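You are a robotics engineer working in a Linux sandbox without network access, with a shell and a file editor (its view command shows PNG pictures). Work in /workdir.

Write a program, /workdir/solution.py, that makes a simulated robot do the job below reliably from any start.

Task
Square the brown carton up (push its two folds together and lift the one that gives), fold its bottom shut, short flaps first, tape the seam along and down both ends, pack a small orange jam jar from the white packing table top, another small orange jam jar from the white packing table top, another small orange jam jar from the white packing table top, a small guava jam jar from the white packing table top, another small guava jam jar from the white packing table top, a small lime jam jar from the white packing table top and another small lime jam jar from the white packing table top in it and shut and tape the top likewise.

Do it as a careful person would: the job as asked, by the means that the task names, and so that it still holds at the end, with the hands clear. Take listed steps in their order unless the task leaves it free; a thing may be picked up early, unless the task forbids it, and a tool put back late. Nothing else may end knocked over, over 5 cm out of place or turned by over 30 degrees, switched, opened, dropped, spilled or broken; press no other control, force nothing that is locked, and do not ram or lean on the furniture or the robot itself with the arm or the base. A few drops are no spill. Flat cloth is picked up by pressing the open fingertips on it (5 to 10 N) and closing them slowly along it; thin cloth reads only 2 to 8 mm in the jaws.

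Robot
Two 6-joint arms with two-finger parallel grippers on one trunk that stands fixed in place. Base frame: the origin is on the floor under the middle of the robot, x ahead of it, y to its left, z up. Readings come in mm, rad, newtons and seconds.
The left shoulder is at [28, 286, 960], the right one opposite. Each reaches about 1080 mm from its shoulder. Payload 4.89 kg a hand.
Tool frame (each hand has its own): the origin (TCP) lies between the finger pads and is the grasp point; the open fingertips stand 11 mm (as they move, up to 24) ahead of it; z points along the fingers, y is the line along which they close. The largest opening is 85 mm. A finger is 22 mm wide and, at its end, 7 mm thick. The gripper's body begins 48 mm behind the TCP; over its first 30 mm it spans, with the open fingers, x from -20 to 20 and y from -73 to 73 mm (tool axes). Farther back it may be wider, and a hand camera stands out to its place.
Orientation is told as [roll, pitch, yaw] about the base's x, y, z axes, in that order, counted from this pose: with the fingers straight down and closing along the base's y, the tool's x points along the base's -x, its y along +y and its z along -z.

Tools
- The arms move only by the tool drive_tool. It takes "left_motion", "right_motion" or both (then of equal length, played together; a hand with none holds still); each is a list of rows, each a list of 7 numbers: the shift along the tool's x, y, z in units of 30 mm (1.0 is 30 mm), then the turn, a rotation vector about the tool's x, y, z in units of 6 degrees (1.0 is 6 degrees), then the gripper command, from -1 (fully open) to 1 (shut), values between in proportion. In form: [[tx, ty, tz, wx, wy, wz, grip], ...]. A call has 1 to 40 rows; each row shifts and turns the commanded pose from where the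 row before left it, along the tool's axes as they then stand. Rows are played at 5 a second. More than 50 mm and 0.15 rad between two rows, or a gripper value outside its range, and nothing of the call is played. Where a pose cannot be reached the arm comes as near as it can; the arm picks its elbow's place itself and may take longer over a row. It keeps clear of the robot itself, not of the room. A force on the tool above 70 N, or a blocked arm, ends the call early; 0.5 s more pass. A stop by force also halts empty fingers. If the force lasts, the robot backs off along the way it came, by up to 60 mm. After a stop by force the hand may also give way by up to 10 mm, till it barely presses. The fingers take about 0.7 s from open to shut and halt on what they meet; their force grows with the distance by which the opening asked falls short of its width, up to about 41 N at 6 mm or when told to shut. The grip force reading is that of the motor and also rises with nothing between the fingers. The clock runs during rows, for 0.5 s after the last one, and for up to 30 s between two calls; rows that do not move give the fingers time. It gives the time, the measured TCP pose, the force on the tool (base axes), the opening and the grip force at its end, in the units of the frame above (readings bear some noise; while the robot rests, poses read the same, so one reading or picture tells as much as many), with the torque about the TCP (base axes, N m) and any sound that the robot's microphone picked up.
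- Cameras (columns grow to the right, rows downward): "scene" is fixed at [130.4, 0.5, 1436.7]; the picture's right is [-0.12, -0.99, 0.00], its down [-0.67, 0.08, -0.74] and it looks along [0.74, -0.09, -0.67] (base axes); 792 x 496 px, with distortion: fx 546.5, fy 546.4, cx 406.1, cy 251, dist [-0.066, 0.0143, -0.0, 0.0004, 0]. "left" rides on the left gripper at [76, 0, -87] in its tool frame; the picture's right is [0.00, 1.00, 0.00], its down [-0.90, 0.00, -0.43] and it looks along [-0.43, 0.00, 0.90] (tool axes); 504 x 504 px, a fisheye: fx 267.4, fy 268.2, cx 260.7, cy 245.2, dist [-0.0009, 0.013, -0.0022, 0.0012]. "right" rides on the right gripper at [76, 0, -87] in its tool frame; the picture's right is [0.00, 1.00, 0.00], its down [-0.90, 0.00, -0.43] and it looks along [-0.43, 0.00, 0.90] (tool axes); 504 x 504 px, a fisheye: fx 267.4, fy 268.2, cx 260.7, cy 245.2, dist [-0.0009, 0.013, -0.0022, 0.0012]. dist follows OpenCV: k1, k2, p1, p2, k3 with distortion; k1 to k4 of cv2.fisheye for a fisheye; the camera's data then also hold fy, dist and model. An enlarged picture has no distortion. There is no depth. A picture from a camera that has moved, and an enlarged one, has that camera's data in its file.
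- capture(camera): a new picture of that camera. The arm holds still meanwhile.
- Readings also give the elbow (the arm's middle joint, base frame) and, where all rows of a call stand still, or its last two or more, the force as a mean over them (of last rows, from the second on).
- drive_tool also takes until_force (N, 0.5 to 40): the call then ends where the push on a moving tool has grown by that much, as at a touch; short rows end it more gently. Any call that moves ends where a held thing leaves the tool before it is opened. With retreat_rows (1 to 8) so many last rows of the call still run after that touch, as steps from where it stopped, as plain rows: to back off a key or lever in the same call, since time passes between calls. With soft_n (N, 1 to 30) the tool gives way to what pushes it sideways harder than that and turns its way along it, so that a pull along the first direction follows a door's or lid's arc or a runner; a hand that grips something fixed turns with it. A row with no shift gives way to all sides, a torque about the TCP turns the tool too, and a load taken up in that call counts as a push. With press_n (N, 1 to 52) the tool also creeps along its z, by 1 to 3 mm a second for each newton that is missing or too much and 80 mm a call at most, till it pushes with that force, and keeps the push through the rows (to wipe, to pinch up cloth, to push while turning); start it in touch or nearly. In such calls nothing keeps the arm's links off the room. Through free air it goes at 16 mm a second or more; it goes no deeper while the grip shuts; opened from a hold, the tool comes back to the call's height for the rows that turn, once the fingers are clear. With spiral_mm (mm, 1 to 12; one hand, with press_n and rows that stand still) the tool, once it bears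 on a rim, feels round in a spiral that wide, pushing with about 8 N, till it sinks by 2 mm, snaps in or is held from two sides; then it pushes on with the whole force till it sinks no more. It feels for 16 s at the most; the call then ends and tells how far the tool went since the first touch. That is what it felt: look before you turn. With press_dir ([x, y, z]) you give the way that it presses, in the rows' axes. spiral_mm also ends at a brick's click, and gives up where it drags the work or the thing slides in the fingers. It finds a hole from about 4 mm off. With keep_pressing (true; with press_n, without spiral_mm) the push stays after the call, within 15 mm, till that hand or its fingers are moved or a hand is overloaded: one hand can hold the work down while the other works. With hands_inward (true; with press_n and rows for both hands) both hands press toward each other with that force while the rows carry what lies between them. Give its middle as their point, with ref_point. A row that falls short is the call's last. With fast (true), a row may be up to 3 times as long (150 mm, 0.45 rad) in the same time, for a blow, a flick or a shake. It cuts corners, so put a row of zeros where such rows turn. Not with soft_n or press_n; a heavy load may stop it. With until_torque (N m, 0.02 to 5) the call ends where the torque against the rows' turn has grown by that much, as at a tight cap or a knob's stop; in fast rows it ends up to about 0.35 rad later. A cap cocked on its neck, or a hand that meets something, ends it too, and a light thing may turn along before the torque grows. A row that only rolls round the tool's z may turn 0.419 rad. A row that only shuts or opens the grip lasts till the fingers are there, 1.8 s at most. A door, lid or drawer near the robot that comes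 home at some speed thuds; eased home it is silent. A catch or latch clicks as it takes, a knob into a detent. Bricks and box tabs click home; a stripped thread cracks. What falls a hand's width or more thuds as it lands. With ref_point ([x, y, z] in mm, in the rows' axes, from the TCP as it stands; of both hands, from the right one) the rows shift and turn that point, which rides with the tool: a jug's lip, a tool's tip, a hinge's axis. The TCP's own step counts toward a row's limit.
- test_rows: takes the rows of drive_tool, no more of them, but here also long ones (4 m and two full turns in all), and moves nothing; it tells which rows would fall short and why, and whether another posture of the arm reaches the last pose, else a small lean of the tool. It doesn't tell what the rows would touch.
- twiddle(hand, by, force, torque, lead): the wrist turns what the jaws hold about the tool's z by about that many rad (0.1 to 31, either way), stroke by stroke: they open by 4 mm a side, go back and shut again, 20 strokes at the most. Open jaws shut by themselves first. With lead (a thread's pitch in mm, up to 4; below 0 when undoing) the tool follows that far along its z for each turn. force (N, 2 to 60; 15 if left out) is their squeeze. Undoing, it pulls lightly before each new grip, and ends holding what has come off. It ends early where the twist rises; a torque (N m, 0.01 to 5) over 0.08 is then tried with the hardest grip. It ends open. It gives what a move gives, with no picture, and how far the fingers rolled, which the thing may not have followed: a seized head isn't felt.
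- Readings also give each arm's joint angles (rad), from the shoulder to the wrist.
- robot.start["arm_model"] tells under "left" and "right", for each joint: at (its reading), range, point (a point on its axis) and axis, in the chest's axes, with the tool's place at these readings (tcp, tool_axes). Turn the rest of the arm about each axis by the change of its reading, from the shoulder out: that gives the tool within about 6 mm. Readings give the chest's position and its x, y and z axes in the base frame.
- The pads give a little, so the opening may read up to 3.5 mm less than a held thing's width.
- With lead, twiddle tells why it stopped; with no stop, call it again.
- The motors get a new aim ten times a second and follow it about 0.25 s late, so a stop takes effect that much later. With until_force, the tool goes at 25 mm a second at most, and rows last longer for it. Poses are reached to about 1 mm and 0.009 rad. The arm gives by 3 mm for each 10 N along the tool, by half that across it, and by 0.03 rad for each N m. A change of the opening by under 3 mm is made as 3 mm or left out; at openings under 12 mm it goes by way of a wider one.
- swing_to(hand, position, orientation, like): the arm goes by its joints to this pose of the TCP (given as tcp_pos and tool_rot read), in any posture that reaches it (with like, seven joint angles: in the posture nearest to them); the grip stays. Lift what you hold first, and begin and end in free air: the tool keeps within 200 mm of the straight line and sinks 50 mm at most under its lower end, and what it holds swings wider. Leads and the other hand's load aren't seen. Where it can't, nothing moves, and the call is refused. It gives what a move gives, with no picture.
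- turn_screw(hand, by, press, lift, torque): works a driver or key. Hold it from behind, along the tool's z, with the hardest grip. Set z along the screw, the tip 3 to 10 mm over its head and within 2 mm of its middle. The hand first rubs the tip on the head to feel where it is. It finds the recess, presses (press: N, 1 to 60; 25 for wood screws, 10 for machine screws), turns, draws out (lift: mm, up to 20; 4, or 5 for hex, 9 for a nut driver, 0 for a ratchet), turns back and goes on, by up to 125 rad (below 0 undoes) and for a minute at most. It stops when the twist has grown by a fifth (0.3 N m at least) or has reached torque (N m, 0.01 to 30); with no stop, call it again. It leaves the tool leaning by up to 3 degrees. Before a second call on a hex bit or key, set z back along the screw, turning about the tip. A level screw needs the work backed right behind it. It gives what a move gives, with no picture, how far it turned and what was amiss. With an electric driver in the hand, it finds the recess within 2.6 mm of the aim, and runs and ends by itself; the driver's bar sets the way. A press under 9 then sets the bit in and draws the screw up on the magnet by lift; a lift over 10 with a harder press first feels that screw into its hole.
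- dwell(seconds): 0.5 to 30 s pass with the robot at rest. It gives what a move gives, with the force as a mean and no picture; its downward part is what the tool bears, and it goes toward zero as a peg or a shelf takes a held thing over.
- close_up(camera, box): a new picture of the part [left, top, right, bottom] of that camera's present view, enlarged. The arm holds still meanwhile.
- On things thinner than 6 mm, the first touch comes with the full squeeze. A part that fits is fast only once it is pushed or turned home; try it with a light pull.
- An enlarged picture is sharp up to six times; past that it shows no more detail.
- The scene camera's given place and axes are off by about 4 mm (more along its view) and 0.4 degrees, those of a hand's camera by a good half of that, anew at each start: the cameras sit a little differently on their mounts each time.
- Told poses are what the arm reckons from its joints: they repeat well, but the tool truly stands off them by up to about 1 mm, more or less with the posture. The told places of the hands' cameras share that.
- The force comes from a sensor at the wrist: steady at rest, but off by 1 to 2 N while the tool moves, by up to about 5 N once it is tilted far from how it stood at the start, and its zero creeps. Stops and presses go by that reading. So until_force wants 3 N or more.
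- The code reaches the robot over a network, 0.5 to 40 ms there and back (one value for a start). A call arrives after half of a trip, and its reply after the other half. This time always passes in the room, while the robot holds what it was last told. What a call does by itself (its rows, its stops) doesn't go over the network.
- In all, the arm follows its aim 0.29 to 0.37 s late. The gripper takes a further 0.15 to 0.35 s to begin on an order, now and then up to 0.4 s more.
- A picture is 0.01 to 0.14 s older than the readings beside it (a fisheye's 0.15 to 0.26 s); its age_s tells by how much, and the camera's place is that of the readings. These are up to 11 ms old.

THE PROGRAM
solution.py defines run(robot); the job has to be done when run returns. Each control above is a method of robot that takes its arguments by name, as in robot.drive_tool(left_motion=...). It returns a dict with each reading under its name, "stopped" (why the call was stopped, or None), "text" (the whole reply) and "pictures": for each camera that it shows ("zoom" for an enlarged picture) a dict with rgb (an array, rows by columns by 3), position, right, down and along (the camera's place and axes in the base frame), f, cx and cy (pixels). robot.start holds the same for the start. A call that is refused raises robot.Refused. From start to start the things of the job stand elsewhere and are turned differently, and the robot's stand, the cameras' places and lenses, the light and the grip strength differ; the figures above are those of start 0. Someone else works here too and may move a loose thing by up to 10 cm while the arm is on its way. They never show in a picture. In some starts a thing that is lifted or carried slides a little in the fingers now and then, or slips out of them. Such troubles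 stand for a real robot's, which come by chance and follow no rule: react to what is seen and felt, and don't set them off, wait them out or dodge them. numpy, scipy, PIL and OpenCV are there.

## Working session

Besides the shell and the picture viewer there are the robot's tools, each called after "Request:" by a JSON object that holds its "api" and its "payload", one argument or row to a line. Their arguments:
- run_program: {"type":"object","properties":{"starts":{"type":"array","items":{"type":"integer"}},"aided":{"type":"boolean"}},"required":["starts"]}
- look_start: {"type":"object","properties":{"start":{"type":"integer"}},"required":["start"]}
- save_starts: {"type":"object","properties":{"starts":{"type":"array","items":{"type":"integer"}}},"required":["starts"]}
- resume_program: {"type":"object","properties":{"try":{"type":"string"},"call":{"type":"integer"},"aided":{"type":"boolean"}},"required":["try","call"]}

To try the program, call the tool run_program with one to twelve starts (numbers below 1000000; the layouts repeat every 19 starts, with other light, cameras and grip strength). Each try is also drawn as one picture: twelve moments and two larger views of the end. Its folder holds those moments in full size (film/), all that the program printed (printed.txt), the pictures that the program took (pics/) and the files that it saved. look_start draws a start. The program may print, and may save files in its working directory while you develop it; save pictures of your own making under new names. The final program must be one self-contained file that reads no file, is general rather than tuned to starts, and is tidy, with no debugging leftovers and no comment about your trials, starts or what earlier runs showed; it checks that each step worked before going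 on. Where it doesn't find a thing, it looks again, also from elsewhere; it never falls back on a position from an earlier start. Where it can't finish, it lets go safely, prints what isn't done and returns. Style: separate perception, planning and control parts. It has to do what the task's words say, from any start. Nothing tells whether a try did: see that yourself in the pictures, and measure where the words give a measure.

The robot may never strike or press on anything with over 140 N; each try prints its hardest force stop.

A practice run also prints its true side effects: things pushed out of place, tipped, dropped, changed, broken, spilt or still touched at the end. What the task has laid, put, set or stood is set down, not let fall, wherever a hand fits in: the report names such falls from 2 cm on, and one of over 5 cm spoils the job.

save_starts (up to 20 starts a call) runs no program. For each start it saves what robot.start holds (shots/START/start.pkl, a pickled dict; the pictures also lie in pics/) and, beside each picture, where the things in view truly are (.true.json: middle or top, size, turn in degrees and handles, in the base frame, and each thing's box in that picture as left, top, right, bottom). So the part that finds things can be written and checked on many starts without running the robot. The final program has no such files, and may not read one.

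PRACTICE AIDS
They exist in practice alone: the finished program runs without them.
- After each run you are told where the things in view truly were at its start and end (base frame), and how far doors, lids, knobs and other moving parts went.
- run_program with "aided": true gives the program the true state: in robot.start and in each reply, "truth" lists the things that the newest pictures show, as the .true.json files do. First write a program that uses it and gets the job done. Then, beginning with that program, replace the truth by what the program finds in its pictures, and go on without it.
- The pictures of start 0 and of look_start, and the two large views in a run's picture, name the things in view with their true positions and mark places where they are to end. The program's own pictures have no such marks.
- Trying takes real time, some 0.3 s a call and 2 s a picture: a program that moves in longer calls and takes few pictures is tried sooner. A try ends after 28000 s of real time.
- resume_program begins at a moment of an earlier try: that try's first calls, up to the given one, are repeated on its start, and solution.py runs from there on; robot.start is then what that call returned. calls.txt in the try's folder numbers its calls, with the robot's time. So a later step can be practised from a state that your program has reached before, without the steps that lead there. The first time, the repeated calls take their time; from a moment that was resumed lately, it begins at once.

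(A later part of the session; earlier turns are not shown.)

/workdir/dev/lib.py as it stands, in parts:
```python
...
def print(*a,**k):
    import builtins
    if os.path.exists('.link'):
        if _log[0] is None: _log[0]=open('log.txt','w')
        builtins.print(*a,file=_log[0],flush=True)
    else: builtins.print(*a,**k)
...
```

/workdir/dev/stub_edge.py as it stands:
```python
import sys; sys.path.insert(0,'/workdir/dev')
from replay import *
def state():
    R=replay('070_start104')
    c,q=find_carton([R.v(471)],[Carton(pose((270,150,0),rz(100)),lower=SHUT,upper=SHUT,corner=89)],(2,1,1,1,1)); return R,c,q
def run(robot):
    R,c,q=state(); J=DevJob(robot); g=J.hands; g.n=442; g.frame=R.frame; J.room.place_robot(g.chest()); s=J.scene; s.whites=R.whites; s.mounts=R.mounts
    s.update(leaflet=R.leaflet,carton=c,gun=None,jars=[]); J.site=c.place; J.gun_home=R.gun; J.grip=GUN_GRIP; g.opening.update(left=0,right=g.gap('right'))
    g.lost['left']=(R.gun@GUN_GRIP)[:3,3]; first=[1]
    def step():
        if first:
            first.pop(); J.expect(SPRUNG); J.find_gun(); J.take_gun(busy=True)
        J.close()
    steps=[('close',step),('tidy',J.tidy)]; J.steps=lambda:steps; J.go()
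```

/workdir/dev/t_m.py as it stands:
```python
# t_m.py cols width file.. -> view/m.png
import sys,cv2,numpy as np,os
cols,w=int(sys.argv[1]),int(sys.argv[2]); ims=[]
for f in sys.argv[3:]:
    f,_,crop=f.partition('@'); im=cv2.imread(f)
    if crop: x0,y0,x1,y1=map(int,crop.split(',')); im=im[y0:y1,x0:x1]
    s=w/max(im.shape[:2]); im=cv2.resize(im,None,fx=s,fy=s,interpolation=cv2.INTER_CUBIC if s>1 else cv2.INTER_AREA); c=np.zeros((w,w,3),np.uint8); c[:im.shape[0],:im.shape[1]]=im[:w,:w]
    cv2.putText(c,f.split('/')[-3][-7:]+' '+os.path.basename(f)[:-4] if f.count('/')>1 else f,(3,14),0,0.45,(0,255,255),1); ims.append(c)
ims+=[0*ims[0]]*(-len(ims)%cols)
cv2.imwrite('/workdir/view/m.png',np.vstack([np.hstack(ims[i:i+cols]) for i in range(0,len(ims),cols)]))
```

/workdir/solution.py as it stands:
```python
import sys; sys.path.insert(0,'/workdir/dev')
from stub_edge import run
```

```bash
cd /workdir && ls runs/071_start104 | head -30 | tr '\n' ' '; cut -c1-200 runs/071_start104/log.txt 2>/dev/null | head -90
```

```text
c_003.pkl c_008.pkl c_015.pkl c_019.pkl calls.txt film film.png log.txt pics printed.txt solution.py v_000.npz v_001.npz v_002.npz v_003.npz v_004.npz v_005.npz v_006.npz v_007.npz v_008.npz v_009.npz v_010.npz v_011.npz v_012.npz v_013.npz v_014.npz v_015.npz v_016.npz v_017.npz v_018.npz == 0 close @call 442 t=805
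[443]  L 42,95,241 f-0,2,-0 g0 
   seek v0 True flat 0.32 up 1.00 [115.3 186.2 104.2] [0.1 1.  0. ] None
RETRY the gun has fallen and stands on edge ['take_gun:286']
[446]  R 329,198,195 f3,3,-1 g50 
[447]  L 199,82,264 f-1,3,-0 g0 R 307,45,288 f1,2,-2 g50 
   carton v3 q0.90 [336.8 136.2 106.3] moved [-0.7 -0.9 -0.1] c87.5 [86.9 87.1 49.7 52.3] | err [-0.7  0.1 -0.3] max 1.2 btf=50 bw=88 ftf=49 lw=92 rw=92
[450]  L 40,107,287 f-0,2,-0 g0 
   seek v4 True flat 0.30 up 1.00 [115.1 185.9 106.8] [0.1 1.  0. ] (array([146.6, 193.1,  46. ]), 90)
   plan lay the gun flat l carton 39
[452]  L 177,241,182 f-0,1,-0 g0 
[454] reach L 177,240,112 f-0,1,-1 g0 
[455] push L 82,211,131 f1,1,-0 g0 
[456] leave L 82,211,201 f0,1,-1 g0 
[457]  L 54,183,304 f-0,3,-1 g0 
   seek v5 True flat 0.25 up 0.96 [ 97.2 182.3 130.2] [ 0.4 -0.9  0. ] (array([ 80.2, 166.1,  46. ]), 76)
RETRY the gun still stands on edge ['close:213', 'tidy:359', 'lay_gun_flat:332']
[460]  L 277,146,302 f-1,3,-0 g0 R 308,44,291 f0,2,-2 g50 
   carton v8 q0.95 [337.  136.2 106.2] moved [-0.1 -0.2 -0.1] c87.5 [86.4 87.  49.  52.1] | err [-0.8 -0.1 -0.3] max 1.4 btf=50 bw=88 ftf=49 lw=92 rw=92
[463]  L 42,206,305 f-0,2,-1 g0 
   seek v9 False flat 0.23 up 0.77 [ 97.2 182.3 130.2] [ 0.4 -0.9  0. ] (array([ 80.2, 166.1,  46. ]), 76)
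[465]  L 43,232,257 f-0,2,0 g0 
   seek v10 False flat 0.24 up 0.81 [ 97.2 182.3 130.2] [ 0.4 -0.9  0. ] (array([ 80.2, 166.1,  46. ]), 76)
[467]  L 89,197,257 f-0,3,-0 g0 
   seek v11 True flat 0.20 up 0.87 [ 97.8 182.8 130.6] [ 0.4 -0.9  0. ] (array([ 80.2, 166.1,  46. ]), 76)
   plan lay the gun flat l self 30
[469]  L 17,162,183 f0,1,-0 g0 
[471] reach L 17,161,112 f-0,1,-0 g0 
[472] push L 92,227,131 f-0,1,-1 g0 
[473] leave L 92,227,202 f-0,0,-1 g0 
[474]  L 91,182,313 f-0,2,-1 g0 
   seek v12 True flat 0.32 up 1.00 [105.  194.4 108.8] [0.1 1.  0. ] (array([136. , 202.2,  46. ]), 90)
RETRY the gun still stands on edge ['close:213', 'tidy:359', 'lay_gun_flat:332']
[477]  L 277,145,301 f-1,3,-0 g0 R 308,44,291 f1,2,-3 g50 
   carton v15 q0.97 [337.2 136.2 106.2] moved [-0.1 -0.1 -0. ] c87.5 [83.6 86.5 48.8 51.9] | err [-0.9 -0.2 -0.3] max 1.5 btf=50 bw=88 ftf=49 lw=92 rw=92
[480]  L 48,216,304 f-0,2,-0 g0 
   seek v16 True flat 0.25 up 0.95 [102.8 188.5 110.3] [0.1 1.  0. ] (array([136. , 202.2,  46. ]), 90)
   plan lay the gun flat l carton 56
[482]  L 161,246,181 f0,1,-0 g0 
[484] reach L 161,246,136 f-0,0,1 g0 stopped in row 3 (left hand): TOUCH
RETRY a hand has met something ['close:213', 'tidy:359', 'lay_gun_flat:329', 'move:95']
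[486]  L 161,245,222 f0,1,-1 g0 
[487]  L 277,146,303 f-1,2,-0 g0 R 308,44,290 f1,2,-3 g50 
   carton v19 q0.96 [336.8 136.4 106.1] moved [ 0.3  0.3 -0. ] c87.5 [83.6 86.7 48.8 52.4] | err [-0.6  0.  -0.3] max 1.2 btf=50 bw=88 ftf=49 lw=92 rw=92
[490]  L 47,211,305 f-0,2,-0 g0 
   seek v20 True flat 0.30 up 0.96 [105.9 189.3 107.6] [0.1 1.  0. ] (array([136. , 202.2,  46. ]), 90)
   plan lay the gun flat l carton 50
[492]  L 166,244,183 f0,0,-0 g0 
[494] reach L 167,244,113 f0,1,-0 g0 
[495] push L 73,214,133 f1,1,0 g0 
[496] leave L 72,214,203 f0,1,-1 g0 
[497]  L 100,189,312 f-0,2,-1 g0 
   seek v21 True flat 0.27 up 1.00 [ 40.7 160.  131.4] [0.1 1.  0. ] (array([ 69.5, 175.3,  43. ]), 86)
TROUBLE the gun still stands on edge ['persist:40', 'close:213', 'tidy:359', 'lay_gun_flat:332']
```

```bash
cd /workdir && P=runs/071_start104/pics; rm -f view/m.png; python dev/t_m.py 4 370 $P/494_left.png $P/501_left.png $P/507_left.png $P/509_left.png $P/511_left.png $P/518_left.png $P/524_left.png $P/541_left.png
```

```text
(no output)
```

View /workdir/view/m.png

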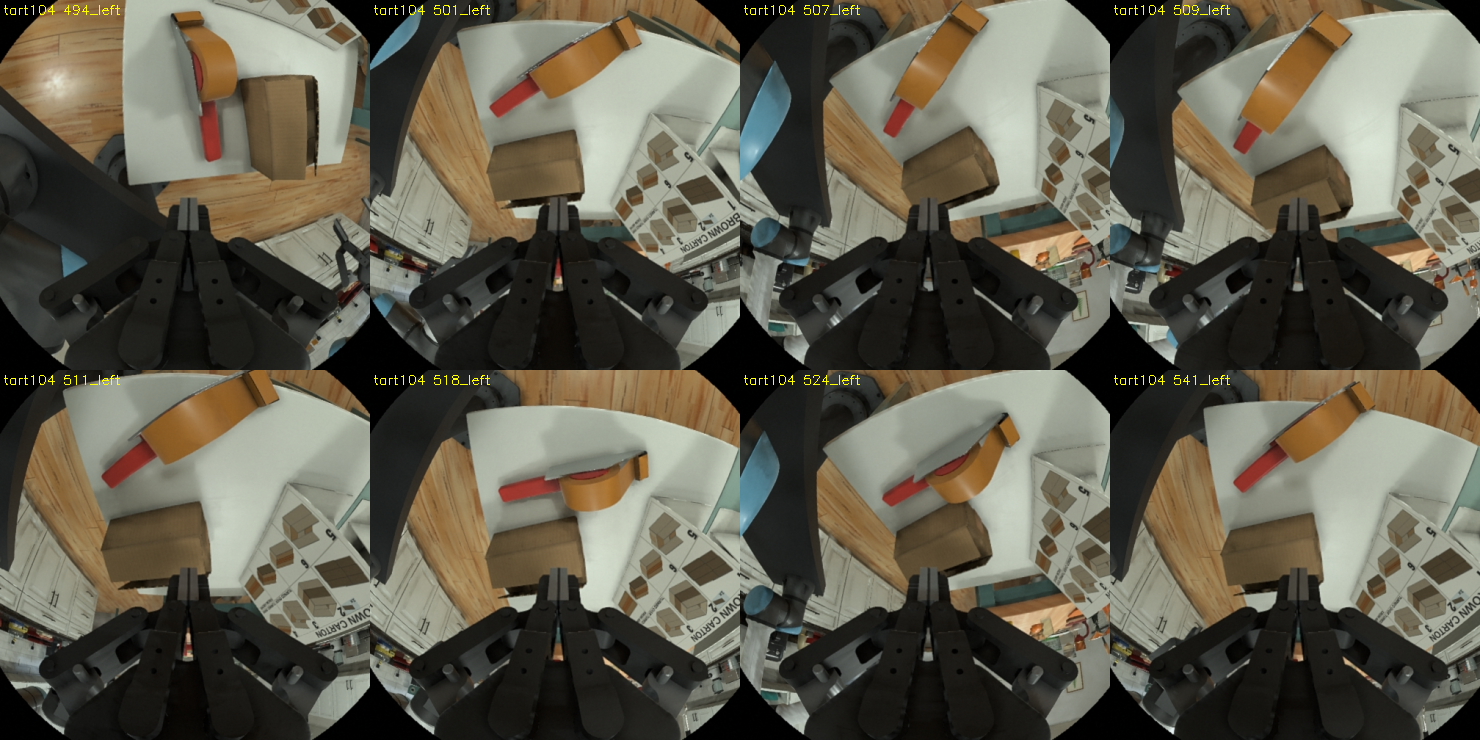

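```bash
cd /workdir && cp -r src src_edge_push && cp src_r070/* src/ && cp fallback_070.py solution.py && for s in 100 104 111; do cmp solution.py runs/070_start$s/solution.py && echo "same as try $s"; done
mkdir -p /tmp/final && cp solution.py /tmp/final/ && cd /tmp/final && python -c "import solution; print(solution.run)"; sed -n 1,24p solution.py; grep -nE "open\(|pickle|np\.(load|save)|imread|imwrite|truth|sys\.path|/workdir|TODO|start [0-9]" solution.py; grep -n "print(" solution.py; for s in $(seq 100 111); do echo "$s: $(tr '\n' ' ' < /workdir/runs/070_start$s/printed.txt | cut -c1-110)"; done
```

```text
same as try 100
same as try 104
same as try 111
<function run at 0x7fc7f2470400>
"""Square a flat carton up, fold and tape its bottom, pack seven jam jars in it, and fold and tape its top.

The parts, in order: geometry and models; planning (room, motions, layout); perception; control; the job.
Nothing is taken for granted about where things are: the table is found first, and its frame is the work frame.
"""

import contextlib
import copy
import dataclasses
import functools
import itertools
import re
import time

import cv2
import numpy as np
from scipy.spatial.transform import Rotation

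HANDS = ('left', 'right')
OTHER = {'left': 'right', 'right': 'left'}
DOWN = np.diag([-1.0, 1.0, -1.0])
UP = np.array([0.0, 0.0, 1.0])


2274:        print(f'Trying again, as {trouble}.')
2814:            print(f'Given up, as {trouble}. Not done: {"; ".join(name for name, _ in steps[i:])}.')
2816:    print('The carton is packed and taped.')
100: The carton is packed and taped. 
101: The carton is packed and taped. 
102: The carton is packed and taped. 
103: The carton is packed and taped. 
104: Trying again, as the right hand has lost what it held. Trying again, as the gun is not found. Trying again, as
105: The carton is packed and taped. 
106: The carton is packed and taped. 
107: The carton is packed and taped. 
108: The carton is packed and taped. 
109: The carton is packed and taped. 
110: Trying again, as the right hand has lost what it held. The carton is packed and taped. 
111: The carton is packed and taped. 
```

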